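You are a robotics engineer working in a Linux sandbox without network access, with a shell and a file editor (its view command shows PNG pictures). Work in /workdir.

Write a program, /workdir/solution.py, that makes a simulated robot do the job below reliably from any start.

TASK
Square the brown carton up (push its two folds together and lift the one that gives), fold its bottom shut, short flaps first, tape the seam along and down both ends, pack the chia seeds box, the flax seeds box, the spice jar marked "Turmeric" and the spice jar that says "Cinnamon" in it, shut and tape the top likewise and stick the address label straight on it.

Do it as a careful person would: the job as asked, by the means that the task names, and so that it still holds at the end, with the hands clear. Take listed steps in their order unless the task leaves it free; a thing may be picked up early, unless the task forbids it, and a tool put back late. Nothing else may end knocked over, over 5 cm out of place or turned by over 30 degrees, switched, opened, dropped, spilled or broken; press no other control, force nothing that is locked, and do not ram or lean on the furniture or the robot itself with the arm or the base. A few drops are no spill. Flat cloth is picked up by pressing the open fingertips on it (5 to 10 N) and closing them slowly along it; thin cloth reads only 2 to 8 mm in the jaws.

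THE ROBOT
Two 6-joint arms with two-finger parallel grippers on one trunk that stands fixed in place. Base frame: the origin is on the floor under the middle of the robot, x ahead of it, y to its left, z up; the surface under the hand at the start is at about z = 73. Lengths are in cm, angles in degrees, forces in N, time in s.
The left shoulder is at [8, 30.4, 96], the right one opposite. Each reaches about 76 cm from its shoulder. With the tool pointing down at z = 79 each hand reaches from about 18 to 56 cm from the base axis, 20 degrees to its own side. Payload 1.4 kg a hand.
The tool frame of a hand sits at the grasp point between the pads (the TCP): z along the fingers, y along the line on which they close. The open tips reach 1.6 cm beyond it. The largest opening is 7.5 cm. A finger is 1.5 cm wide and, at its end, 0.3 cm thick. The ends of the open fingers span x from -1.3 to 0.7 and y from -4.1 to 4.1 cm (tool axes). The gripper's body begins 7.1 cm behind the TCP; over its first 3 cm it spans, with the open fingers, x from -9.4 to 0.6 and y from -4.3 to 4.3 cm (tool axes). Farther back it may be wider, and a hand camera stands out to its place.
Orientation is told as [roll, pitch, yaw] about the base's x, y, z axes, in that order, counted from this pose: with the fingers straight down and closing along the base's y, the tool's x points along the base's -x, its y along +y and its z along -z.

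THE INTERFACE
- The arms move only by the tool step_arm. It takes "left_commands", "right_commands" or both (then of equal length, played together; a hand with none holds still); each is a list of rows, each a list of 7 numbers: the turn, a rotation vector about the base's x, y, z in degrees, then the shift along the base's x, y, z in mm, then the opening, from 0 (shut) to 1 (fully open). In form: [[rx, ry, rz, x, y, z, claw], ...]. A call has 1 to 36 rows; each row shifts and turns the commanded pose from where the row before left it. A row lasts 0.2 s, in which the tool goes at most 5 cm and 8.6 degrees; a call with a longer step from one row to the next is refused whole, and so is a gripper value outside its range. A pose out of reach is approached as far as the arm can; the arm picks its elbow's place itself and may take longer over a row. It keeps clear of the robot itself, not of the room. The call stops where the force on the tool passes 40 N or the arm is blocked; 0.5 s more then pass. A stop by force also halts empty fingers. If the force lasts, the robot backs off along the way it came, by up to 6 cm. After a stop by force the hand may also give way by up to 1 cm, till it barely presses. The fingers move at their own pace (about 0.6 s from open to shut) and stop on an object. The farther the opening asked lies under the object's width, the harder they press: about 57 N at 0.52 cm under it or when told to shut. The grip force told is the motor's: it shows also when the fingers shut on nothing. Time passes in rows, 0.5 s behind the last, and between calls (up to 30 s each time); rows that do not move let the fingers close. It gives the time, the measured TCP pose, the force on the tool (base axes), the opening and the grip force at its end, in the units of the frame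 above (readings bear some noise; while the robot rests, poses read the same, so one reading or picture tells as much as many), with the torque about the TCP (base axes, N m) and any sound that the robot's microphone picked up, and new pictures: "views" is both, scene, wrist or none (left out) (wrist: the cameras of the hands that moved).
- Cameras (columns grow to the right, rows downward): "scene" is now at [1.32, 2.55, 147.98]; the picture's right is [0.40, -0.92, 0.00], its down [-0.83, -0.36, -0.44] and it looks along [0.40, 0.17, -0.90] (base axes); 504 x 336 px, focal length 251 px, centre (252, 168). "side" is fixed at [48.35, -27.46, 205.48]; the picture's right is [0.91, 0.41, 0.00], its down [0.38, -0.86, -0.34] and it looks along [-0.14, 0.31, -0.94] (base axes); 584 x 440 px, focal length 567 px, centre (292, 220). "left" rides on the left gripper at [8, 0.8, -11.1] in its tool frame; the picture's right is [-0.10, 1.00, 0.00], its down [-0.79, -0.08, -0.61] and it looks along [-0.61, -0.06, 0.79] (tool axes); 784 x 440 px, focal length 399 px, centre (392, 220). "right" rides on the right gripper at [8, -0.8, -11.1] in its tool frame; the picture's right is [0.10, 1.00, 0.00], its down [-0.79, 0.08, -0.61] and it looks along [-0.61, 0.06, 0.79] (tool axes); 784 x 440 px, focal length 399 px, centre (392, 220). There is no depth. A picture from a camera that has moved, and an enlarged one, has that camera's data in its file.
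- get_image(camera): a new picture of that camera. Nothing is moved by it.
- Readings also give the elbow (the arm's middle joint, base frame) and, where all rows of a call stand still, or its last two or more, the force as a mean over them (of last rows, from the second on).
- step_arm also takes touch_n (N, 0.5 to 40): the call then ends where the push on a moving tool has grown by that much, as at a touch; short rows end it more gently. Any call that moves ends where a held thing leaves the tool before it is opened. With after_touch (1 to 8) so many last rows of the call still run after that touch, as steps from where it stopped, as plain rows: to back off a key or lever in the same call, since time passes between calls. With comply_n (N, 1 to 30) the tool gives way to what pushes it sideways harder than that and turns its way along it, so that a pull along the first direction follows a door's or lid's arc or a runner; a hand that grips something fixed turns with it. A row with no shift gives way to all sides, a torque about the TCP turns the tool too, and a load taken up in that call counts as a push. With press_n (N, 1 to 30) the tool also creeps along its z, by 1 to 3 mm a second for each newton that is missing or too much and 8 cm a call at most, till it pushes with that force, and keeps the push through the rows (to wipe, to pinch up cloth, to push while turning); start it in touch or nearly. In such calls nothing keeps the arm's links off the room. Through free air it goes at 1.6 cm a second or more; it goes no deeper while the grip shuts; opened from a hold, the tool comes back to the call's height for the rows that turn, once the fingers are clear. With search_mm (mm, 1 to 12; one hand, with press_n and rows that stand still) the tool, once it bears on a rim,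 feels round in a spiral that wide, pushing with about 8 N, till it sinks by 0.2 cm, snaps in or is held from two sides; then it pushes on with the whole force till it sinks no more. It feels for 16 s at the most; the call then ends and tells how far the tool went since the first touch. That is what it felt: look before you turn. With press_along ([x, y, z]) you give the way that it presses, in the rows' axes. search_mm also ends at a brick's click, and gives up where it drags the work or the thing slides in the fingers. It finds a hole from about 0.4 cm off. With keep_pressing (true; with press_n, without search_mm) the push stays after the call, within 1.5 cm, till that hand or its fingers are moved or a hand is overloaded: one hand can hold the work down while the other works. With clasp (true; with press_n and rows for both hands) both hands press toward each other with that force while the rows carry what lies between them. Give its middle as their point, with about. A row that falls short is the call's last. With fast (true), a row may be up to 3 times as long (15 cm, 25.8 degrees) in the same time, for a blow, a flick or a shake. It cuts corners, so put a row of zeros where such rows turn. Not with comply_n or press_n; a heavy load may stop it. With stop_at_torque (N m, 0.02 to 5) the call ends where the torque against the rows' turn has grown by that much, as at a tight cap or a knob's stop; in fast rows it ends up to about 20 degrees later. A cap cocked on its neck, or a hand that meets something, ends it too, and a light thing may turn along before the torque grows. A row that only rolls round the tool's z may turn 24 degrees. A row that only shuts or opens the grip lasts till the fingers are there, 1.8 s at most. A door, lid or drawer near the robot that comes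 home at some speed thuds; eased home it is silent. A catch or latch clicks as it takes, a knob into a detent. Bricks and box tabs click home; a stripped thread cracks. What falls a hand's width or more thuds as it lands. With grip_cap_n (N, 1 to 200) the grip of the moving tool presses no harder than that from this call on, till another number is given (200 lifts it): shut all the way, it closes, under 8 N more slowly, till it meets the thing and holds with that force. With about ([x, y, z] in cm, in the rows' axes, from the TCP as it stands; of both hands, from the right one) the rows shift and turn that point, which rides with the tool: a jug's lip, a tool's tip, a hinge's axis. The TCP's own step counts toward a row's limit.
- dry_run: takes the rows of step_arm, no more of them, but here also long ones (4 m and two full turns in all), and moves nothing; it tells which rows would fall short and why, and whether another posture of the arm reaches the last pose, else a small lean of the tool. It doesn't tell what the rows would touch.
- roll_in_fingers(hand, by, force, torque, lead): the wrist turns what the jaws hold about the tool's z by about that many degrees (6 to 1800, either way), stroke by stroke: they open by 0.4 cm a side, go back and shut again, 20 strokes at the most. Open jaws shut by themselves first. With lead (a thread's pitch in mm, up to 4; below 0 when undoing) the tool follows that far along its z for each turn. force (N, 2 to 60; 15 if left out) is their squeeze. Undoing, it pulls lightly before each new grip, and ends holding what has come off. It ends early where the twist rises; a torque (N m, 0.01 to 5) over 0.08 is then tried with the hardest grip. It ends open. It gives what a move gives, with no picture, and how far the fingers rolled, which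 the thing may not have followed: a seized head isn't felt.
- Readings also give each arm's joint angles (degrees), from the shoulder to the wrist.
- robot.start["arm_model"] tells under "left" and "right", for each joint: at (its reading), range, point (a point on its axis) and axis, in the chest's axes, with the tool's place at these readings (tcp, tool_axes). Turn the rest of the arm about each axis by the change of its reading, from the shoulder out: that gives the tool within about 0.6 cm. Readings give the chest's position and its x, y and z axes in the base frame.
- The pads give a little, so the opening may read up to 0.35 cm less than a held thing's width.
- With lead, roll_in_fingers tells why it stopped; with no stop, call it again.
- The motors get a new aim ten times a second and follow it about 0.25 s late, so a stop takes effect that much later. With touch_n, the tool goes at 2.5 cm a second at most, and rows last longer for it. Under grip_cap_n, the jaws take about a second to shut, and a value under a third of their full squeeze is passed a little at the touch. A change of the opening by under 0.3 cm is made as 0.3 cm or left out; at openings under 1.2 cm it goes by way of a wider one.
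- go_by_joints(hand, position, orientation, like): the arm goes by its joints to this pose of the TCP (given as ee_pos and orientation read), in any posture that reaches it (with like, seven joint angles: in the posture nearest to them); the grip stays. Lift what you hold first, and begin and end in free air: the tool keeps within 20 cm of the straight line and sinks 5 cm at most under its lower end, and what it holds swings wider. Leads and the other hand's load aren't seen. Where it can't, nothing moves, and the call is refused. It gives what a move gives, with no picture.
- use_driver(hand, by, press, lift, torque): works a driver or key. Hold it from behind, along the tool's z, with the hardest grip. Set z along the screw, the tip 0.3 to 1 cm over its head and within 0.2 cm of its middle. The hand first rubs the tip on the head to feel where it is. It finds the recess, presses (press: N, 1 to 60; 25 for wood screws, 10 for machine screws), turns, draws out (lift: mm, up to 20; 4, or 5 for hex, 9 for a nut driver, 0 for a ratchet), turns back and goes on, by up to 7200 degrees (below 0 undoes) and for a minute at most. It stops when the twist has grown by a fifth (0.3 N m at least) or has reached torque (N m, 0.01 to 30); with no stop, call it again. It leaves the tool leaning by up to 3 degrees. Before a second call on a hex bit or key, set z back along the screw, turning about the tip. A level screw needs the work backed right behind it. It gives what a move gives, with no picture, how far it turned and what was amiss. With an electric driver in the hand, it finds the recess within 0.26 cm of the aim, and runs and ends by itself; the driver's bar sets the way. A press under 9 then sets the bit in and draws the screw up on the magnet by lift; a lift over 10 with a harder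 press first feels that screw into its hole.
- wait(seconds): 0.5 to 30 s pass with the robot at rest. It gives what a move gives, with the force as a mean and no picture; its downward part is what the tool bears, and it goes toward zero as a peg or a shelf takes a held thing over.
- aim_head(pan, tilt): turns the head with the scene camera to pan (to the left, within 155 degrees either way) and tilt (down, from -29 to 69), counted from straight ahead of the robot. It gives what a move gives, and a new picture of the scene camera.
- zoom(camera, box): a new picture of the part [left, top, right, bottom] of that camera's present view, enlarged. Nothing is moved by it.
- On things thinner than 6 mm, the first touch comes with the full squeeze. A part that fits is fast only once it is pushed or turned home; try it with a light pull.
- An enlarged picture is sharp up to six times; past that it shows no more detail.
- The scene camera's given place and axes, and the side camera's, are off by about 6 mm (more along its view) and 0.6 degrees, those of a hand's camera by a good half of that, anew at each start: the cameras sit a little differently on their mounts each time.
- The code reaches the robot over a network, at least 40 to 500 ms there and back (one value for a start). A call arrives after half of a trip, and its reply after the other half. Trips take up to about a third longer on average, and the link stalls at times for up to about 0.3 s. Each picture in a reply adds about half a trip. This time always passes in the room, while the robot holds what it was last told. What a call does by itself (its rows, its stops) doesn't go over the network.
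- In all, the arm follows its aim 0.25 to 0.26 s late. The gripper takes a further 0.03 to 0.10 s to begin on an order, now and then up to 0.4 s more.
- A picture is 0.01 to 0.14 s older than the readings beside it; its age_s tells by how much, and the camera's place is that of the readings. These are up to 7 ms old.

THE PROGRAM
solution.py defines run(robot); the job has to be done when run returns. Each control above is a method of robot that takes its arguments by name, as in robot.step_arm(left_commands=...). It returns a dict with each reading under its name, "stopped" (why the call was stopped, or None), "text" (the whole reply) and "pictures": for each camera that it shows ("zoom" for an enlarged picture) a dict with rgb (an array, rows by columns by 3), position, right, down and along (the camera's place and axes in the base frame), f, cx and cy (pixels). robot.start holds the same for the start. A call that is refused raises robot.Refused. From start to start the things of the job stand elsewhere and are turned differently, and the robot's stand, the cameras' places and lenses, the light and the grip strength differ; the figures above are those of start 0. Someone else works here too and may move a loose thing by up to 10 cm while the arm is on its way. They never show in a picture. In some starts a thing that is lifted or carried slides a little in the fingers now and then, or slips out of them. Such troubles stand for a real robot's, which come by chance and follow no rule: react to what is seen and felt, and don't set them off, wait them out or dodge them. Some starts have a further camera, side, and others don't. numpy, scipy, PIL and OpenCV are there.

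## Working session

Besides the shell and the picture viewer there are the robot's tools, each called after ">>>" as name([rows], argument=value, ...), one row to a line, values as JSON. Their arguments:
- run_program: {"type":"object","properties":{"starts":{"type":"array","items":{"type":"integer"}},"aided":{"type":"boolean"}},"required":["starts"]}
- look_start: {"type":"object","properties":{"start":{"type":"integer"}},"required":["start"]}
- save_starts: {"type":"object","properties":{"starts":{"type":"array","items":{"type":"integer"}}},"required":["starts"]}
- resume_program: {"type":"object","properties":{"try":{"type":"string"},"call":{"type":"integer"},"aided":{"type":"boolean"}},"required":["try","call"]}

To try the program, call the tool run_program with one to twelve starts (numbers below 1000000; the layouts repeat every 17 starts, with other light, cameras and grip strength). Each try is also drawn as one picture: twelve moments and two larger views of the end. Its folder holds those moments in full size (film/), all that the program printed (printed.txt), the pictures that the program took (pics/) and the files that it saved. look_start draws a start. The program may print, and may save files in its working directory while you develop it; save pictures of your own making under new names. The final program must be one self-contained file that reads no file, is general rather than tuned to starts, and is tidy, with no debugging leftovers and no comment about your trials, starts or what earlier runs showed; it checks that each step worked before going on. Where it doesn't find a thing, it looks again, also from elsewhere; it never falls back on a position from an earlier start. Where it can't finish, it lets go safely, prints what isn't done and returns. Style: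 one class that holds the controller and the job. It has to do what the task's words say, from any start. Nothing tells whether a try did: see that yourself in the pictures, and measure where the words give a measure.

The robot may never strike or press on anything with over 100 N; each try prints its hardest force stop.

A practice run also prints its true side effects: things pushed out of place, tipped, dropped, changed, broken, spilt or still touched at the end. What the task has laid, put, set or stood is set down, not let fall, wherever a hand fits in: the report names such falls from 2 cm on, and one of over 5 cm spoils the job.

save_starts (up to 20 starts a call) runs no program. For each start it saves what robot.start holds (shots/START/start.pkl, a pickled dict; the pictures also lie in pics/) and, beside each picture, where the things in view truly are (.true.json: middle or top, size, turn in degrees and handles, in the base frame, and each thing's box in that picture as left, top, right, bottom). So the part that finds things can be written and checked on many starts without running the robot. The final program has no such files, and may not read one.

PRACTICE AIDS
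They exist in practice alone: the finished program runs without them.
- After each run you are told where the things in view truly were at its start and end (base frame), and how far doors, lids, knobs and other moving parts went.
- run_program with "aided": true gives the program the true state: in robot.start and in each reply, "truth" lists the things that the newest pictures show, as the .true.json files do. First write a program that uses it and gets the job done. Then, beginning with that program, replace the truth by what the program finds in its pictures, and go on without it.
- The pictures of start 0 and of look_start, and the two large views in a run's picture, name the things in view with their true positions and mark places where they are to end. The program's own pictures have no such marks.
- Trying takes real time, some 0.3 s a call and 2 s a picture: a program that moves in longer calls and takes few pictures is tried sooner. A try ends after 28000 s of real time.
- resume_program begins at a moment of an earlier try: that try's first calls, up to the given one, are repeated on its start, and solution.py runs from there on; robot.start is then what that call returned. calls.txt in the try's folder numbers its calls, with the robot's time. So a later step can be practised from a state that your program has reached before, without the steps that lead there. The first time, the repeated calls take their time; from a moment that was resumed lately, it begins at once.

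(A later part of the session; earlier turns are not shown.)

```bash
cd /workdir && cat src/g_open.py src/h_carry.py
```

```text
    # ------------------------------------------------------------ squaring the carton up

    def floor_room(self, places, points):
        """How far points of something flat stay from trays and card, at each of its places (x, y, yaw)."""
        points = apply(standing(*np.moveaxis(places, -1, 0), TABLE + .5), points)
        return np.min([box_distance(points, (frame, half + 99 * Z)).min(-1)
                       for frame, half in self.solids['trays'] + self.solids['card']], 0)

    def align_carton(self):
        """Drags the flat carton to where there is room to open it, with its bottom flaps towards the robot."""
        u, v = grid(np.linspace(-1, 1, 11), np.linspace(-1, 1, 9))
        rim = np.column_stack([u * (LENGTH + WIDTH) / 2, v * (HEIGHT / 2 + FLAP), 0 * u])[np.maximum(abs(u), abs(v)) == 1]
        fingers = np.array([((LENGTH + WIDTH) / 2 + 2, side * 4.2, 0) for side in (1, -1)])

        def awkwardness(places):
            x, y, yaw = places.T
            room = self.floor_room(places, np.vstack([rim, fingers]))
            return (abs(x - 50) / 2 + abs(y + 20) / 8 + abs(wrap(yaw + 90)) / 8 + np.interp(room, (-9, .2, 1.5), (30, 1, 0))
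                    + 2 * np.maximum(self.table_edge + 12.8 - x, 0))

        places = np.column_stack(grid(np.arange(44, 55, 1.), np.arange(-32, -5, .5), np.arange(-98, -81, 4.)))
        goal = places[awkwardness(places).argmin()]
        for attempt in range(6):
            frame = self.carton['frame']
            here = np.r_[apply(frame, WIDTH / 2 * X)[:2], goal[2] + wrap(yaw_of(frame) - goal[2])]
            if np.diff(awkwardness(np.array([goal, here]))) < 1.6 + .5 * attempt:
                return
            share = np.linspace(0, 1, 13)[:, None]
            bends = np.column_stack(grid(np.arange(-6, 7, 1.5), np.arange(-6, 7, 1.5), [-20, 0, 20]))[:, None]
            ways = here + (goal - here) * share + bends * np.sin(np.pi * share)**.5
            room = np.minimum(self.floor_room(ways[:, 1:-1], rim), 1.5).mean(1)
            way = ways[np.argmax(room - np.linalg.norm(bends[:, 0] * (1, 1, .2), axis=1) / 40)]
            self.drag_carton(way[:max(2, np.cumprod(abs(way[:, 2] - here[2]) < 70).sum())])
            self.park()
            self.find_flat_carton(self.overview())
        raise Trouble('could not lay the carton straight')

    def drag_carton(self, places):
        """Slides the flat carton's middle through places (x, y, yaw) under a fingertip of each hand."""
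        places = np.concatenate([places[:1], places, places[-1:]])
        frames = standing(*places[:, :2].T, places[:, 2] - places[[0, -1], 2].mean(), TABLE + 2 * BOARD)
        roll, lean, slant = grid(np.arange(0, 360, 45), [15, 30], [0, .25, .5])
        ways, other = {}, ()
        for hand, side in SIDE.items():
            tips = apply(frames, 9.5 * side * Y)
            tips[[0, -1], 2] += 4
            grips = tool(np.column_stack([slant, -side * sin(lean), -cos(lean)]), X, np.zeros(3)) @ turn(Z, roll)
            ways[hand] = self.choose('drag the carton', hand, shift(tips) @ grips[:, None], self.obstacles(['carton', 'table']),
                                     (lean - 15) / 40 + slant, opening=0, other=other)
            other = self.along(hand, ways[hand], 0)
        for hand, way in ways.items():
            self.travel(hand, way[0], 0, hold=0)
        self.confirm_carton()
        pushes = {}
        for hand, way in ways.items():
            heading = np.gradient(way[1:-1, :3, 3], axis=0)
            heading /= np.linalg.norm(heading, axis=1, keepdims=True) + .1
            pushes[hand] = [way[1], pushing(way[1], -5 * Z),
                            *(pushing(frame, 1.5 * ahead - 5 * Z) for frame, ahead in zip(way[2:-1], heading[1:])),
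                            pushing(way[-2], -5 * Z), way[-2], way[-1]]
        self.follow(pushes, step=1.3)
        self.carton = lying_carton(*apply(standing(*places[-1]), -WIDTH / 2 * X)[:2], places[-1, 2], 2)

    def fold_tip(self, carton, angle):
        """Where fingertips touch the lying carton's right wall, just under its upper fold, at a skew."""
        below = np.interp(angle, (36, 110), (.25, 1.5))
        return apply(carton['frame'], (LENGTH / 2 + .8 + WIDTH * cos(angle), WIDTH * (sin(angle) - .5) - BOARD - below, 0))

    def pin_poses(self, tips, leans):
        """Rows of poses in which the left fingertips come down on the lying carton's lowest flap from the robot's side."""
        e, up, near = self.carton['frame'][:3, :3].T
        slant, lean = grid([-.2, -.05, .1, .25, .4], leans)
        along = np.outer(slant, e) - np.outer(sin(lean), near) - np.outer(cos(lean), up)
        return tool(along[:, None], -e, np.array(tips)), abs(slant - .25) + abs(lean - leans[0]) / 15

    def fold_poses(self, tips):
        """Rows of poses in which the open right fingers push the lying carton's fold."""
        e, up, near = self.carton['frame'][:3, :3].T
        slant = np.array([-.3, -.15, .05, .2, .35])
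        return tool((np.outer(slant, e) - up)[:, None], -e, np.array(tips)), 2 * abs(slant - .05)

    def start_opening(self):
        """Holds the left fold's lower layer and pushes the right fold towards it, lifting it as it gives."""
        e, up, near = self.carton['frame'][:3, :3].T
        strip = apply(self.carton['frame'], (0, -WIDTH / 2 - BOARD, HEIGHT / 2 + FLAP))
        angles = (2, 6, 10, 15, 20, 28, 35, 42)
        tips = [self.fold_tip(self.carton, angle) for angle in angles]
        behind = tips[0] + .7 * e - .1 * up
        around = self.obstacles(['carton', 'table', 'trays'])
        ways, cost = self.pin_poses([strip + 4 * up, strip], [18])
        above, pin = self.choose('hold the flat carton', 'left', ways, around, cost, opening=0, other=())
        ways, cost = self.fold_poses([behind + 5 * up, behind, *tips, self.fold_tip(self.carton, 20) + 2 * e])
        way = self.choose('push the fold', 'right', ways, around, cost, opening=FULL_OPENING, other=self.along('left', pin, 0))
        self.travel('right', way[0], FULL_OPENING, hold=0)
        self.travel('left', above, 0, hold=0)
        self.confirm_carton()
        pin = self.pin_strip(pin, near)
        self.move('right', way[1], step=1, hold=2)
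        self.move('right', *(pushing(frame, -6 * e) for frame in way[2:-1]), step=.5, hold=8)
        self.move('right', pushing(way[-3], -3 * e), way[-1], shift(5 * up) @ way[-1], step=1)
        self.move('left', pin, shift(2 * near + 2 * up) @ pin, step=1)
        self.carton['skew'] = 18

    def pin_strip(self, edge, outwards):
        """Steps the left fingertips off the upper layer on to the narrow strip of the lower one that stands out."""
        levels = []
        for offset in np.r_[-1.2, np.arange(-.45, 1.2, .14)]:
            frame = shift(offset * outwards) @ edge
            self.move('left', shift(1.8 * Z) @ frame, frame, step=.5)
            levels.append(self.fingertip('left')[2])
            self.note('probe', offset, (self.fingertip('left') - apply(edge, TIP * Z)) @ outwards, levels[-1] - TABLE)
            if levels[-1] < levels[0] - .25:
                self.move('left', pushing(shift(.2 * Z) @ frame, -12 * Z), hold=2)
                self.note('pinned', (self.fingertip('left') - apply(edge, TIP * Z)) @ outwards, self.fingertip('left')[2] - TABLE)
                return shift(.2 * Z) @ frame
            self.move('left', shift(1.8 * Z) @ frame, step=1, hold=0)
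        raise Trouble('did not feel the edge of the flat carton')

    def overbend(self):
        """Pushes the half open carton well past square, as its creases spring back."""
        carton = self.carton
        e, up, near = carton['frame'][:3, :3].T
        goods = [solid for name in THINGS for solid in self.solids[name]]
        for slide in np.arange(np.clip(carton['frame'][1, 3] + 16, 0, 5), 9, .5):
            bent = carton_panels(dict(carton, frame=shift(slide * e) @ carton['frame'], skew=135))
            points = np.concatenate([np.linspace(*edge, 15) for edge in outline(bent.values())[0]])
            if min(box_distance(points, solid).min() for solid in goods) > 1.2:
                break
        angles = np.linspace(carton['skew'], 134, 12)
        slides = np.interp(angles, (max(60, angles[0]), 115), (0, slide))[:, None] * e
        spot = apply(carton['frame'], (1, -WIDTH / 2, HEIGHT / 2 + FLAP - .9))
        around = self.obstacles(['carton', 'table', 'trays'])
        ways, cost = self.pin_poses([spot + 3.5 * near + 2.5 * up, spot + up, *(spot + slides)], [40, 36, 32])
        pin = self.choose('hold the carton down', 'left', ways, around, cost, opening=0, other=())
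        tips = [self.fold_tip(carton, angle) for angle in angles] + slides
        back = [self.fold_tip(carton, angle) + slides[-1] for angle in (115, 100, 85, 70)]
        ways, cost = self.fold_poses([tips[0] + 2.5 * e + 4 * up, tips[0] + 2.5 * e, *tips, *back, back[-1] + 5 * up])
        way = self.choose('push the fold', 'right', ways, around, cost, opening=FULL_OPENING, other=self.along('left', pin[-1], 0))
        self.travel('left', pin[0], 0, hold=0)
        self.travel('right', way[0], FULL_OPENING, hold=0)
        self.confirm_carton()
        self.follow({'left': [pin[1], pin[2], pushing(pin[2], -12 * up)], 'right': [way[1]] * 3}, step=1)
        drag = 3.5 * np.minimum(np.linalg.norm(np.diff(slides, axis=0, prepend=0), axis=1) * 3, 1)
        pushes = [(cos(angle) * up * (angle > 90) - sin(angle) * e) * np.interp(angle, (100, 134), (3, 5.5)) for angle in angles]
        self.follow({'left': [pushing(frame, pull * e - 12 * up) for frame, pull in zip(pin[2:], drag)],
                     'right': [pushing(frame, push) for frame, push in zip(way[2:-5], pushes)]}, step=1)
        self.call('wait', seconds=12)
        self.move('right', *way[-5:], step=1.5)
        self.move('left', pin[-1], shift(slides[-1]) @ pin[0], step=1)
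        self.carton = dict(carton, frame=shift(slides[-1]) @ carton['frame'], skew=88)

    def square_up(self):
        """Opens the flat carton to a square tube that lies on its front wall."""
        for _ in range(9):
            if self.carton['skew'] < 9:
                self.align_carton()
                self.start_opening()
            else:
                self.overbend()
            self.check_carton(skew=8)
            if self.carton['skew'] > 86:
                return
        if self.carton['skew'] < 78:
            raise Trouble('could not square the carton up')

    # ------------------------------------------------------------ moving the carton between two fingertips

    def carry_carton(self, frames, axle, squeeze=6., bias=0.):
        """Takes the carton through poses with a fingertip on each end wall, so that it is free to swing about them.

        axle is their middle in the carton's frame; bias sets them off in opposite senses to keep an open tube square.
        """
        frames = np.concatenate([frames[:1], frames[:1], frames, frames[-1:], frames[-1:]])
        gaps = np.r_[3.5, 2.2, np.full(len(frames) - 4, .25), 2.2, 3.5]
        lifts = np.r_[4, np.zeros(len(frames) - 2), 4]
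        panels = moving_panels([dict(self.carton, frame=frame) for frame in frames])
        obstacles = self.obstacles(['carton']) + list(panels.values())
        yaws = np.unwrap(yaw_of(frames), period=360)
        lean, slant, roll, lag = grid([25, 38, 50, 62], [-.2, .15, .5], np.arange(0, 360, 30), [0, .4])
        ways, other = {}, ()
        for hand in ('left', 'right'):
            end = -SIDE[hand]
            points = axle + np.outer(end * (LENGTH / 2 + BOARD + gaps), X) + end * bias * Y
            tips = (frames[:, :3, :3] @ points[..., None])[..., 0] + frames[:, :3, 3] + np.outer(lifts, Z)
            along = np.column_stack([-end * sin(lean), slant, -cos(lean)])
            grips = tool(along, -Y, np.zeros(3)) @ turn(Z, roll)
            headings = yaws - np.outer(lag, yaws - yaws[np.abs(wrap(yaws + 90)).argmin()])
            cost = abs(lean - 38) / 40 + abs(slant - .15) + abs(sin(roll)) / 3 + lag / 2
            ways[hand] = self.choose('take hold of the carton', hand, shift(tips) @ turn(Z, headings) @ grips[:, None],
                                     obstacles, cost, opening=0, tips=6, other=other)
            other = self.along(hand, ways[hand], 0)
        for hand, way in ways.items():
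            self.travel(hand, way[0], 0, hold=0)
        self.confirm_carton()
        pushes = {hand: [pushing(pose, SIDE[hand] * squeeze * frame[:3, 0]) for pose, frame in zip(way[2:-2], frames[2:-2])]
                  for hand, way in ways.items()}
        self.follow({hand: way[1:3] for hand, way in ways.items()}, step=.8)
        self.follow({hand: way[:1] for hand, way in pushes.items()}, hold=2)
        self.follow(pushes, step=1.2, hold=2)
        self.follow({hand: way[-3:] for hand, way in ways.items()}, step=1)

    def tumble_carton(self, place, **options):
        """Tips the standing carton a quarter turn away from the robot and sets it down at a place (x, y)."""
        start = self.carton['frame']
        panels = np.concatenate([corners(panel) for panel in carton_panels(self.carton).values()])
        ahead = np.cross(Z, start[:3, 0])
        reach, height = ((panels - start[:3, 3]) @ ahead).max(), start[2, 3] - TABLE
        level = turn(Z, wrap(-90 - yaw_of(start))) @ start
        x, y = place
        pivots = [min(start[0, 3] + reach, 55)] * 6 + [x - height] * 5
        tilts = [0, 10, 20, 30, 40, 50, 50, 60, 70, 80, 90]
        frames = [shift(-.3 * Z * (tilt > 0)) @ resting(self.carton, turn(Y, tilt) @ level, pivot - reach * cos(tilt) + height * sin(tilt), y)
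                  for pivot, tilt in zip(pivots, tilts)]
        frames = [start, shift(.5 * Z) @ start, shift(.5 * Z) @ frames[0], *frames[1:6],
                  shift(1.8 * Z) @ frames[5], shift(1.8 * Z) @ frames[6], *frames[6:]]
        self.carry_carton(np.array(frames), -3.5 * ahead @ start[:3, :3], **options)
        self.carton = tipped(dict(self.carton, frame=level), x, y)

    # ------------------------------------------------------------ holding the carton by a flap

    def flap_grips(self, hand, wall, states, gap, aside=0., brush=0.):
        """Rows of poses that take an upper flap between the fingers, go with it through states and leave it.

        The hand comes in so far aside of the flap's first place, and may brush other flaps by so much.
        Returns the rows, their rating and where they grip.
        """
        half = (WIDTH if wall % 2 else LENGTH) / 2
        place, depth, lean, side = grid(np.linspace(2 - half, half - 2, 9), [3.7, 4.5, 5.2], np.arange(-75, 76, 7.5), [1, -1])
        along = np.outer(sin(lean), X) - np.outer(cos(lean), Z)
        middle = np.column_stack([place, np.full(len(place), -BOARD / 2), depth])
        grips = tool(along, np.cross(np.outer(side, Y), along), middle + TIP * along)
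        flap = box(np.eye(4), (-half, -BOARD, -HEIGHT), (half, 0, FLAP))
        free = (box_distance(apply(grips, HAND_BALLS[:, :3]), flap) - HAND_BALLS[:, 3]).min(1) > .4
        backs = np.arange(3, 14, .5)
        drawn = apply(grips[:, None] @ shift(-backs[:, None] * Z), FINGER_BALLS[:, :2] @ np.array([X, Z]))
        back = backs[((box_distance(drawn, flap) - FINGER_BALLS[:, 2]).min(-1) < 1).sum(1).clip(0, len(backs) - 1)]
        states = [states[0], states[0], *states, states[-1], states[-1]]
        flaps = np.array([flap_frame(state, wall, state['upper'][wall]) for state in states])
        flaps[:2] = flaps[:2] @ shift(aside * Y)
        ways = flaps @ grips[free, None]
        ways[:, [0, -1]] = ways[:, [0, -1]] @ shift(-back[free, None, None] * Z)
        panels = [panel for name, panel in moving_panels(states).items() if name != ('upper', wall)]
        openings = np.r_[gap, gap, np.full(len(states) - 4, BOARD), 2, 2]
        rating = self.rate(hand, ways, self.obstacles(['carton']), opening=openings, tips=4)
        hopeful = rating > -.2
        rating[hopeful] = np.minimum(rating[hopeful], self.rate(hand, ways[hopeful], panels, opening=openings, tips=4, other=()) + brush)
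        return ways, rating, place[free], depth[free], lean[free]

    def take_flap(self, hand, way, gap):
        self.travel(hand, way[0], gap, hold=0)
        self.confirm_carton()
        self.move(hand, way[1], step=1.2)
        self.move(hand, way[2], opening=0, step=.3, hold=5, grip_cap_n=25)
        if not .08 < self.width(hand) < .7:
            self.leave_flap(hand, way[1::-1], gap)
            raise Trouble('did not get hold of the flap')

    def leave_flap(self, hand, way, gap=2.):
        self.move(hand, way[-2], step=1, hold=0)
        self.grip(hand, gap, hold=2)
        self.move(hand, way[-1], step=1.5, hold=0)

    def stand_up(self, x, y, yaw):
        """Lifts the lying carton by its uppermost near flap and stands it on its far end."""
        start = self.carton['frame']
        wall = FAR if start[2, 1] > 0 else NEAR
        twist = wrap(yaw - yaw_of(start))
        share = np.linspace(0, 1, 10)
        middles = start[:2, 3] + np.outer(share**2, (x, y) - start[:2, 3])
        frames = [shift(1.5 * Z) @ resting(self.carton, turn(Z, twist * t**2) @ turn(start[:3, 0], -90 * t) @ start, *middle)
                  for t, middle in zip(share, middles)]
        states = [dict(self.carton, frame=frame) for frame in (*frames[1:], shift(-1.7 * Z) @ frames[-1])]
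        for bend in (10, 15, 20):
            bent = dict(self.carton, upper=self.carton['upper'] - bend * np.eye(4)[wall])
            ways, rating, along, depth, _ = self.flap_grips('left', wall, [bent, *states], 3.4, 4.5 * sin(bend))
            if rating.max() > .3:
                break
        way = ways[self.best('stand the carton up', rating, abs(along) / 20 + depth / 5)]
        self.take_flap('left', way, 3.4)
        self.move('left', *way[3:-2], step=1.5, hold=2)
        self.carton = dict(self.carton, frame=shift(.2 * Z) @ states[-1]['frame'])
        self.leave_flap('left', way)

    def free_place(self, x, y, yaw):
        """The place nearest to a wished one at which the carton stands clear of the trays and the table's edge."""
        u, v = grid(np.linspace(-1, 1, 7), np.linspace(-1, 1, 7))
        rim = np.column_stack([u * (LENGTH / 2 + BOARD), v * (WIDTH / 2 + BOARD), 0 * u])
        places = np.column_stack(grid(x + np.arange(-4, 12, .5), y + np.arange(-14, 10, .5), [yaw]))
        room = np.minimum(self.floor_room(places, rim), apply(standing(*places.T), rim)[..., 0].min(1) - self.table_edge)
        return places[np.argmin(np.linalg.norm(places[:, :2] - (x, y), axis=1) + 20 * np.maximum(2.2 - room, 0))]

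    def place_carton(self, x, y, yaw):
        """Leads the standing carton to a place by one of its long flaps."""
        for attempt in range(5):
            start = self.carton['frame']
            gap, twist = np.array([x, y, start[2, 3]]) - start[:3, 3], wrap(yaw - yaw_of(start), 180)
            if np.linalg.norm(gap) < 1.3 + .4 * attempt and abs(twist) < 5 + 1.5 * attempt:
                self.face_carton(yaw)
                return
            holds = []
            for share in 1, .6, .35:
                frames = [shift(t * gap) @ turn(Z, t * twist, start[:3, 3]) @ start for t in np.linspace(0, share, 6)]
                states = [dict(self.carton, frame=frame) for frame in frames]
                for hand, wall in itertools.product(SIDE, (NEAR, FAR)):
                    ways, rating, along, depth, _ = self.flap_grips(hand, wall, states, 2.6)
                    holds.append((np.minimum(rating, .6).max() + share / 3, hand, states, ways, rating, abs(along) / 20 + depth / 5))
                if max(hold[0] for hold in holds) > .6:
                    break
            _, hand, states, ways, rating, cost = max(holds, key=lambda hold: hold[0])
            way = ways[self.best('move the carton', rating, cost)]
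            self.take_flap(hand, way, 2.6)
            self.move(hand, *shift(.3 * Z) @ way[3:-2], step=1, hold=2)
            self.carton = states[-1]
            self.leave_flap(hand, way)
            self.check_carton(flaps=8 * (self.carton['upper'] > 10))
        raise Trouble('could not bring the carton to its place')

    def face_carton(self, yaw):
        """Names the standing carton's walls so that its yaw is near the given one."""
        carton = self.carton
        if abs(wrap(yaw_of(carton['frame']) - yaw)) > 90:
            self.carton = dict(moved(carton, yaw=180), upper=np.roll(carton['upper'], 2), lower=np.roll(carton['lower'], 2))
```

```bash
cd /workdir && cat src/i_fold.py src/j_gun.py src/j_tape.py
```

```text
    # ------------------------------------------------------------ folding the flaps

    def with_flaps(self, angles, *walls):
        """The carton's states with these upper flaps at each of the angles."""
        chosen = np.isin(range(4), walls)
        return [dict(self.carton, upper=np.where(chosen, angle, self.carton['upper'])) for angle in angles]

    def fold_short_flaps(self, limit):
        """Pushes both short flaps in at once, so that the pushes cancel, as far as the limit allows."""
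        first = self.carton['upper'][[RIGHT, LEFT]].min()
        pushed = np.linspace(first, limit, 10)
        angles = np.r_[first - 25, first - 25, pushed, np.linspace(limit, .55 * limit, 4)[1:], .55 * limit]
        lifts = np.r_[5, np.zeros(len(angles) - 2), 7]
        panels = moving_panels(self.with_flaps(np.maximum(angles, first), RIGHT, LEFT))
        lean, slant, roll = grid([20, 28, 35, 45], [-.1, .15, .35], [0, 30, -30, 60, -60, 90, -90, 180])
        ways, pushes, other = {}, {}, ()
        for hand, wall in ('left', LEFT), ('right', RIGHT):
            flaps = flap_frame(self.carton, wall, angles)
            inwards = wall_frames(self.carton)[wall][:3, 1]
            along = np.outer(sin(lean), inwards) - np.outer(cos(lean), Z) + np.outer(slant, self.carton['frame'][:3, 1])
            tips = apply(flaps, (0, -.7, 5.3)) + np.outer(lifts, Z)
            grips = tool(along, -inwards, np.zeros(3)) @ turn(Z, roll)
            ways[hand] = self.choose('fold the short flaps', hand, shift(tips) @ grips[:, None],
                                     self.obstacles(['carton']) + list(panels.values()),
                                     abs(lean - 35) / 40 + abs(slant - .15) + abs(sin(roll)) / 2, opening=0, tips=8, other=other)
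            other = self.along(hand, ways[hand], 0)
            forces = 4.5 * np.minimum((pushed - first) / 20, 1)[:, None] * flaps[2:12, :3, 1]
            pushes[hand] = [pushing(frame, force) for frame, force in zip(ways[hand][2:], forces)]
        for hand, way in ways.items():
            self.travel(hand, way[0], 0, hold=0)
        self.confirm_carton()
        self.follow({hand: way[1:2] for hand, way in ways.items()}, step=1.5)
        self.follow(pushes, step=.8)
        self.call('wait', seconds=8)
        self.follow({hand: way[12:] for hand, way in ways.items()}, step=1.5)
        self.carton, = self.with_flaps([.63 * limit], RIGHT, LEFT)

    def hold_short_flaps(self):
        """Presses both short flaps down with the open right fingers, on the near side of the seam. Returns the way out."""
        across, lean, side = grid([-1.6, -2.2, -2.8], [10, 16, 22, 28], [1, -1])
        grips = tool(np.outer(sin(lean), Y) - np.outer(cos(lean), Z), np.outer(side, Y), np.outer(across, Y))
        ways = carton_top(self.carton) @ shift(np.outer([9, 4, 2, -.6], Z)) @ grips[:, None]
        panels = carton_panels(self.with_flaps([120], RIGHT, LEFT)[0])
        way = self.choose('hold the short flaps', 'right', ways, self.obstacles(['carton']) + list(panels.values()),
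                          abs(across + 2.8) + abs(lean - 22) / 20, opening=FULL_OPENING, tips=2, other=())
        self.park('left')
        self.travel('right', way[0], FULL_OPENING, hold=0)
        self.move('right', way[1], way[2], pushing(way[3], -7 * Z), step=.8, hold=2)
        self.carton, = self.with_flaps([92], RIGHT, LEFT)
        return way[2::-1]

    def turn_flap(self, hand, wall, way, gap, torque):
        """Pinches a flap and turns it about its crease, on which the hand presses; it is held a while to take the bend."""
        self.take_flap(hand, way, gap)
        crease = flap_frame(self.carton, wall, 0)
        at = apply(np.linalg.inv(way[2]) @ crease, apply(np.linalg.inv(crease), way[2][:3, 3])[0] * X)
        turns = [pushing(frame, -down * Z, at, -share * torque * crease[:3, 0])
                 for frame, down, share in zip(way[2:], [6] * 6 + [3, 0], [0] + [1] * 5 + [.4, 0])]
        self.move(hand, *turns[:6])
        self.call('wait', seconds=6)
        self.move(hand, *turns[6:])
        self.leave_flap(hand, way)

    def tuck_short_flap(self, wall):
        """Bends a short flap in between the long ones, where it keeps the open tube from shearing."""
        states = self.with_flaps(np.r_[np.linspace(self.carton['upper'][wall], 52, 6), 42, 30], wall)
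        ways, rating, along, depth, lean = self.flap_grips('right', wall, states, 3.2)
        way = ways[self.best('tuck a short flap in', rating, abs(along) / 20 + depth / 5 + abs(lean) / 200)]
        self.turn_flap('right', wall, way, 3.2, 24)
        self.carton = states[-1]

    def fold_long_flap(self, wall):
        """Takes a long flap by its left end and turns it down."""
        first = self.carton['upper'][wall]
        gap = 3.2 if first < 20 else 2.4
        states = [dict(state, upper=np.maximum(state['upper'], (-90, 105, -90, 105)))
                  for state in self.with_flaps(np.r_[np.linspace(first, 75, 6), 60, 45], wall)]
        ways, rating, along, depth, lean = self.flap_grips('left', wall, states, gap, brush=.3)
        rating = np.where((abs(along) > 5) & (along * lean < 0), rating, -1)
        way = ways[self.best('fold a long flap', rating, abs(abs(lean) - 62) / 60 + depth / 4 - abs(along) / 10)]
        self.turn_flap('left', wall, way, gap, 35)
        self.carton, = self.with_flaps([42], wall)

    def shut_short_flaps(self):
        """Folds both short flaps until they stay bent in far enough for the long ones to go over them."""
        for _ in range(3):
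            if self.carton['upper'][[RIGHT, LEFT]].min() > 48:
                return
            if abs(wrap(yaw_of(self.carton['frame']) + 87, 180)) > 22:
                self.place_carton(*self.free_place(*FOLDING_PLACE))
            self.face_carton(-90)
            self.fold_short_flaps(102)
            self.check_carton(flaps=(3, 12, 3, 12))
        raise Trouble('the short flaps do not stay in')

    def shut_long_flaps(self):
        """Turns the carton for taping and folds the long flaps over the short ones."""
        self.place_carton(*self.free_place(*TAPING_PLACE))
        for _ in range(5):
            upper = self.carton['upper']
            if upper[[NEAR, FAR]].min() > 25 and upper[[RIGHT, LEFT]].min() > 70:
                return
            if upper[FAR] <= 25 or upper[[RIGHT, LEFT]].min() <= 70:
                way_out = self.hold_short_flaps()
                self.fold_long_flap(FAR)
                self.move('right', *way_out)
                self.check_carton(flaps=(3, 8, 12, 8))
            else:
                self.fold_long_flap(NEAR)
                self.check_carton(flaps=(12, 3, 5, 3))
        raise Trouble('the long flaps do not stay in')

    # ------------------------------------------------------------ the tape gun

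    def look_for_gun(self):
        points = corners(slab(self.solids['trays'][1][0], (46, 46), 4))
        self.clear_view(np.concatenate([corners(solid) for solid in self.solids['tape gun']]))
        picture = self.look(points)
        self.take_tone_of_wood(picture)
        self.search(self.find_gun, picture, self.solids['trays'][1][0][:3, 3])

    def gun_ways(self, places, camera_side):
        """For places (x, y, yaw) of the lying gun and for several grips: poses over the handle and at it, and a rating."""
        lean, place = ([TAPING_LEAN], [-5.8]) if camera_side > 0 else grid([28, 40, 15, 0, -10], [-7.3])
        grips = gun_grip(camera_side, np.array(lean), np.array(place))
        frames = standing(*np.transpose(places), GUN_LEVEL)[:, None] @ grips
        ways = shift([8 * Z, 3 * Z, 0 * Z]) @ frames[:, :, None]
        rating = self.rate('right', ways.reshape(-1, 3, 4, 4), self.obstacles(['tape gun']), opening=5, tips=4)
        return ways, rating.reshape(ways.shape[:2]), grips

    def take_gun(self, camera_side):
        """Takes the gun by its handle and lifts it, with the hand's camera towards its nose (1) or away (-1)."""
        place = self.things['tape gun']
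        (ways,), (rating,), grips = self.gun_ways([place], camera_side)
        index = self.best('take the tape gun', rating)
        way = ways[index]
        self.travel('right', way[0], 5, hold=0)
        self.confirm('tape gun', self.solids['tape gun'], lambda change: gun_model(change @ standing(*place, GUN_LEVEL)))
        self.move('right', *way[1:], step=1, hold=2)
        self.grip('right', 0, hold=6, grip_cap_n=200)
        if not 1.6 < self.width('right') < 2.8:
            self.grip('right', 5)
            self.move('right', way[0])
            raise Trouble('did not get hold of the tape gun')
        grip = np.linalg.inv(standing(*place, GUN_LEVEL)) @ self.hand_pose('right')
        grip[1, 3] = grips[index][1, 3]
        self.load['right'] = gun_load(grip)
        self.solids['tape gun'] = []
        self.move('right', way[1], way[0], step=1.2)

    def measure_gun(self):
        """Corrects how the gun sits in the hand, from the head's view of it. Returns how well it fits."""
        held, hand = self.load['right']['frame'], self.hand_pose('right')
        picture = self.look(np.concatenate([corners(solid) for solid in gun_solids(hand @ held)]))

        def changed(values):
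            return shift(values[:3]) @ pose(spin(values[3:])) @ held

        guesses = [(0, 0, 0, 0, angle, 0) for angle in (0, -6, 6, -14, 14)]
        values, quality = fit_best([picture], lambda v: gun_model(hand @ changed(v)), guesses, (.5, .3, .3, 1.2, 4, 1.2), keep=2)
        self.note('gun', values, quality)
        self.load['right'] = gun_load(np.linalg.inv(changed(values)))
        return quality

    def lay_gun(self, place):
        """Lays the held gun down at a place (x, y, yaw)."""
        frame = standing(*place, GUN_LEVEL)
        down = frame @ np.linalg.inv(self.load['right']['frame'])
        self.travel('right', shift(6 * Z) @ down, hold=0)
        self.move('right', shift(1.5 * Z) @ down, shift(-.3 * Z) @ down, step=.7, hold=2)
        self.load['right'] = None
        self.move('right', down)
        self.grip('right', 5)
        self.things['tape gun'], self.solids['tape gun'] = np.array(place), gun_solids(frame)
        self.move('right', shift(8 * Z) @ down, hold=0)

    def turn_gun_for_taping(self):
        """Turns the gun on its tray until the wrist can take it with its camera towards the nose."""
        x, y, yaw = self.things['tape gun']
        if self.gun_ways([(x, y, yaw)], 1)[1].max() > .3:
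            return
        tray = self.solids['trays'][1][0]
        places = np.column_stack(grid(tray[0, 3] + np.array([-3, 0, 3]), tray[1, 3] + np.array([-2, 0]), np.arange(0, 70, 5)))
        rating = np.minimum(self.gun_ways(places, 1)[1].max(1), self.gun_ways(places, -1)[1].max(1))
        place = places[self.best('turn the tape gun', rating, np.linalg.norm((places - (x, y, yaw)) * (.05, .05, .01), axis=1))]
        self.take_gun(-1)
        self.lay_gun(place)
        self.look_for_gun()

    def fetch_gun(self):
        self.look_for_gun()
        if self.gun_home is None:
            self.gun_home = self.things['tape gun']
        self.turn_gun_for_taping()
        self.take_gun(1)

    def return_gun(self):
        """Puts the gun back as it lay."""
        for _ in range(3):
            self.look_for_gun()
            apart = self.things['tape gun'] - self.gun_home
            if np.linalg.norm(apart[:2]) < 2 and abs(wrap(apart[2])) < 12:
                return
            self.take_gun(-1)
            self.lay_gun(self.gun_home)
        raise Trouble('the tape gun does not lie as it did')

    # ------------------------------------------------------------ taping

    def roller_way(self, path):
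        """Waypoints for the gun. A row has the roller's place along the seam and over it, the tilt and the push."""
        along, over, tilt, push_along, push_up = np.array(path, float).T
        top, held = carton_top(self.carton), self.load['right']['frame']
        frames = (top @ shift(np.outer(along, X) + np.outer(over, Z)) @ turn(Y, tilt) @ pose(np.column_stack([-Z, X, -Y]))
                  @ shift(-ROLLER) @ np.linalg.inv(held))
        pushes = np.outer(push_along, top[:3, 0]) + np.outer(push_up, Z)
        return [pushing(frame, push, apply(held, ROLLER)) for frame, push in zip(frames, pushes)]

    def roller_place(self):
        """Where the roller is along the seam, across it and over it."""
        return apply(np.linalg.inv(carton_top(self.carton)) @ self.hand_pose('right') @ self.load['right']['frame'], ROLLER)

    def gun_sweep(self, way):
        """The balls that the right arm and the gun pass through on a way."""
        centres, radii = self.along('right', np.array([frame for frame, _ in way]))
        return centres.reshape(-1, 3), np.tile(radii, len(way))

    def hold_long_flaps(self, other):
        """Presses both long flaps shut with the left fingers near the seam's left end. Returns their pose."""
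        angles, openings = np.array([45, 60, 75, 90]), [7.5, 7.5, 6.8, 4.9, 3.8, 3.4]
        heights = np.r_[9, 6, 4.6 * cos(angles) + .1]
        lean, side = grid([35, 45, 55], [1, -1])
        grips = tool(np.outer(sin(lean), X) - np.outer(cos(lean), Z), -np.outer(side, X), np.zeros(3))
        aside = 3.2 * (sin(self.carton['upper'][NEAR]) - sin(self.carton['upper'][FAR]))
        tips = np.column_stack([np.full(6, -5), aside * np.array([1, 1, 1, .5, 0, 0]), heights])
        way = self.choose('hold the long flaps', 'left', carton_top(self.carton) @ shift(tips) @ grips[:, None],
                          self.obstacles(['carton']), abs(lean - 45) / 20, opening=np.array(openings), other=other)
        self.travel('left', way[0], FULL_OPENING, hold=0)
        self.move('left', way[1], step=1.2)
        for frame, angle, opening in zip(way[2:], angles, openings[2:]):
            self.move('left', pushing(frame, -16 * sin(angle) * Z), opening=opening)
        self.carton, = self.with_flaps([90], NEAR, FAR)
        return way[-1]

    def hold_edge(self, other):
        """Moves the left fingertips from the seam to the far edge of the carton's top, and presses there. Returns their pose."""
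        place, lean, heading, roll = grid([-6, -2, 2, 6], [30, 45, 58], [-90, -65, -40, -15, 10], [0, 45, -45, 90, -90, 180])
        ahead = np.column_stack([cos(heading), sin(heading), 0 * heading])
        grips = tool(ahead * sin(lean)[:, None] - np.outer(cos(lean), Z), -ahead, np.outer(place, X) + (WIDTH / 2 - .9) * Y)
        ways = carton_top(self.carton) @ shift([(0, 0, 3.5), (0, 0, .3)]) @ (grips @ turn(Z, roll))[:, None]
        above, down = self.choose('steady the carton', 'left', ways, self.obstacles(), abs(lean - 30) / 40 + abs(place) / 15
                                  + abs(sin(roll)) / 5, opening=0, tips=4, other=other)
        seam = self.aim['left'][0]
        self.move('left', seam, shift(3.5 * Z) @ seam)
        self.travel('left', above, 0, hold=0)
        self.move('left', down, pushing(down, -16 * Z), step=1)
        return down

    def roll_tape(self, path, backing=None, **options):
        """Leads the roller along a path, against the left hand's hold if given."""
        ways = {'right': self.roller_way(path)}
        if backing is not None:
            along = carton_top(self.carton)[:3, 0]
            ways['left'] = [pushing(backing, -16 * Z - .7 * row[3] * along) for row in path]
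        self.heard = ''
        self.follow(ways, **{'step': .6, 'hold': 2, **options})
        self.note('roll', self.roller_place(), self.heard.replace('heard:', '')[:24])
        if np.linalg.norm(self.roller_place()[::2] - path[-1][:2]) > 2.8:
            raise Trouble('the roller got stuck')

    def cross_edge(self, wall, backing):
        """Takes the roller from the right end wall, which it has felt at a place along the seam, on to the top."""
        on, clear = ROLLER_RADIUS, max(wall, ROLLER_END) + .7
        self.roll_tape([(wall, -.4, 5, 0, 0), (clear, -.4, 5, 0, 0)], backing, step=.8)
        for inside in wall - 2.7, wall - 4:
            self.roll_tape([(clear, 2, 5, 0, 0), (inside, 2, 5, 0, 0), (inside, on - .7, 5, 0, 0)], step=.8)
            if self.roller_place()[0] < wall - 2:
                break
        self.roll_tape([(inside - 1, on, 5, 0, -6)])
        if self.roller_place()[2] < .1:
            raise Trouble('the roller slipped off the edge')

    def tape_seam(self):
        """Runs tape up the right end wall, along the seam and down the left end wall, and cuts it there."""
        end, on, low = ROLLER_END, ROLLER_RADIUS, -5.3
        up = [(end + 2, low, 5, 0, 0), (end, low, 5, 0, 0), (end, low, 5, -5, 0), (end, -.4, 5, -5, 0)]
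        over = [(end + .7, 2, 5, 0, 0), (end - 3, on, 5, 0, -6), (1, on, 0, 0, -6)]
        along = [(-4, on, -20, 0, -6), (-7, on, -45, 0, -6), (-8.3, on, -58, 0, -5)]
        down = [(-8.5, 1.3, -58, 0, 0), (-end - .5, 1.3, -58, 0, 0), (-end - .6, -1.2, -58, 0, 0),
                (-end, -1.2, -58, 0, 0), (-end, -1.2, -58, 5, 0), (-end, low, -58, 5, 0)]
        cut = [(-end, low, tilt, 5, 0) for tilt in (-38, -31, -24, -17)]
        self.travel('right', self.roller_way([(end + 5.5, -3, 5, 0, 0)])[0][0], hold=3)
        self.measure_gun()
        backing = self.hold_long_flaps(self.gun_sweep(self.roller_way(up + over)))
        self.roll_tape(up[:1], step=1.5)
        self.roll_tape(up[1:3], backing, hold=3)
        self.roll_tape(up[3:], backing)
        self.cross_edge(self.roller_place()[0], backing)
        self.roll_tape(over[-1:])
        backing = self.hold_edge(self.gun_sweep(self.roller_way(over[-1:] + along + down + cut[:1])))
        self.roll_tape(along, backing)
        self.roll_tape(down[:3], backing)
        self.roll_tape(down[3:5], backing, hold=3)
        self.roll_tape(down[5:], backing)
        for row in cut:
            self.roll_tape([row], backing)
            if 'snap' in self.heard:
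                break
        self.roll_tape([(*row[:3], 0, 0), (-end - 3, low + 1, row[2], 0, 0), (-end - 3, 4, row[2], 0, 0)], backing, step=1.5, hold=0)
        self.move('left', backing, shift(4 * Z) @ backing, hold=0)
        self.park('left')

    def taped_share(self):
        """How much of the seam, and of the end wall's upper part that the head sees, shows the colour of tape."""
        top = carton_top(self.carton)
        self.clear_view(corners(slab(top, (LENGTH + 2, WIDTH), 0)))
        picture = self.look(corners(box(top, (-12, -8, -6), (12, 8, 0))), 4)

        def blueness(points):
            return tones(sample(picture['rgb'], project(picture, apply(top, points))[None])[0])[:, 1]

        def strip(across):
            return blueness(np.column_stack(grid(np.linspace(-8, 8, 17), across, [-.3])))

        def tail(across):
            return blueness(np.column_stack(grid([-LENGTH / 2 - BOARD], across, np.linspace(-1.2, -3.6, 5))))

        self.note('tape', np.array([np.median(part(across)) for part in (strip, tail) for across in ([-.8, .8], [-5, 5])]))
        return [np.mean(part([-.8, .8]) < np.median(part([-5, 5])) - .3) for part in (strip, tail)]

    def tape_shut(self):
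        """Tapes the seam, lays the gun down and looks whether the tape holds the flaps."""
        self.place_carton(*self.free_place(*TAPING_PLACE))
        self.fetch_gun()
        self.tape_seam()
        self.lay_gun(self.things['tape gun'])
        self.check_carton(*self.with_flaps([42], NEAR, FAR), skew=0, flaps=(6, 0, 6, 0))
        shares = self.taped_share()
        self.note('taped', np.array(shares))
        if min(shares) < .7 or self.carton['upper'][[NEAR, FAR]].min() < 78:
            raise Trouble('the tape does not hold the seam')
        self.carton['upper'] = np.full(4, 90.)
```

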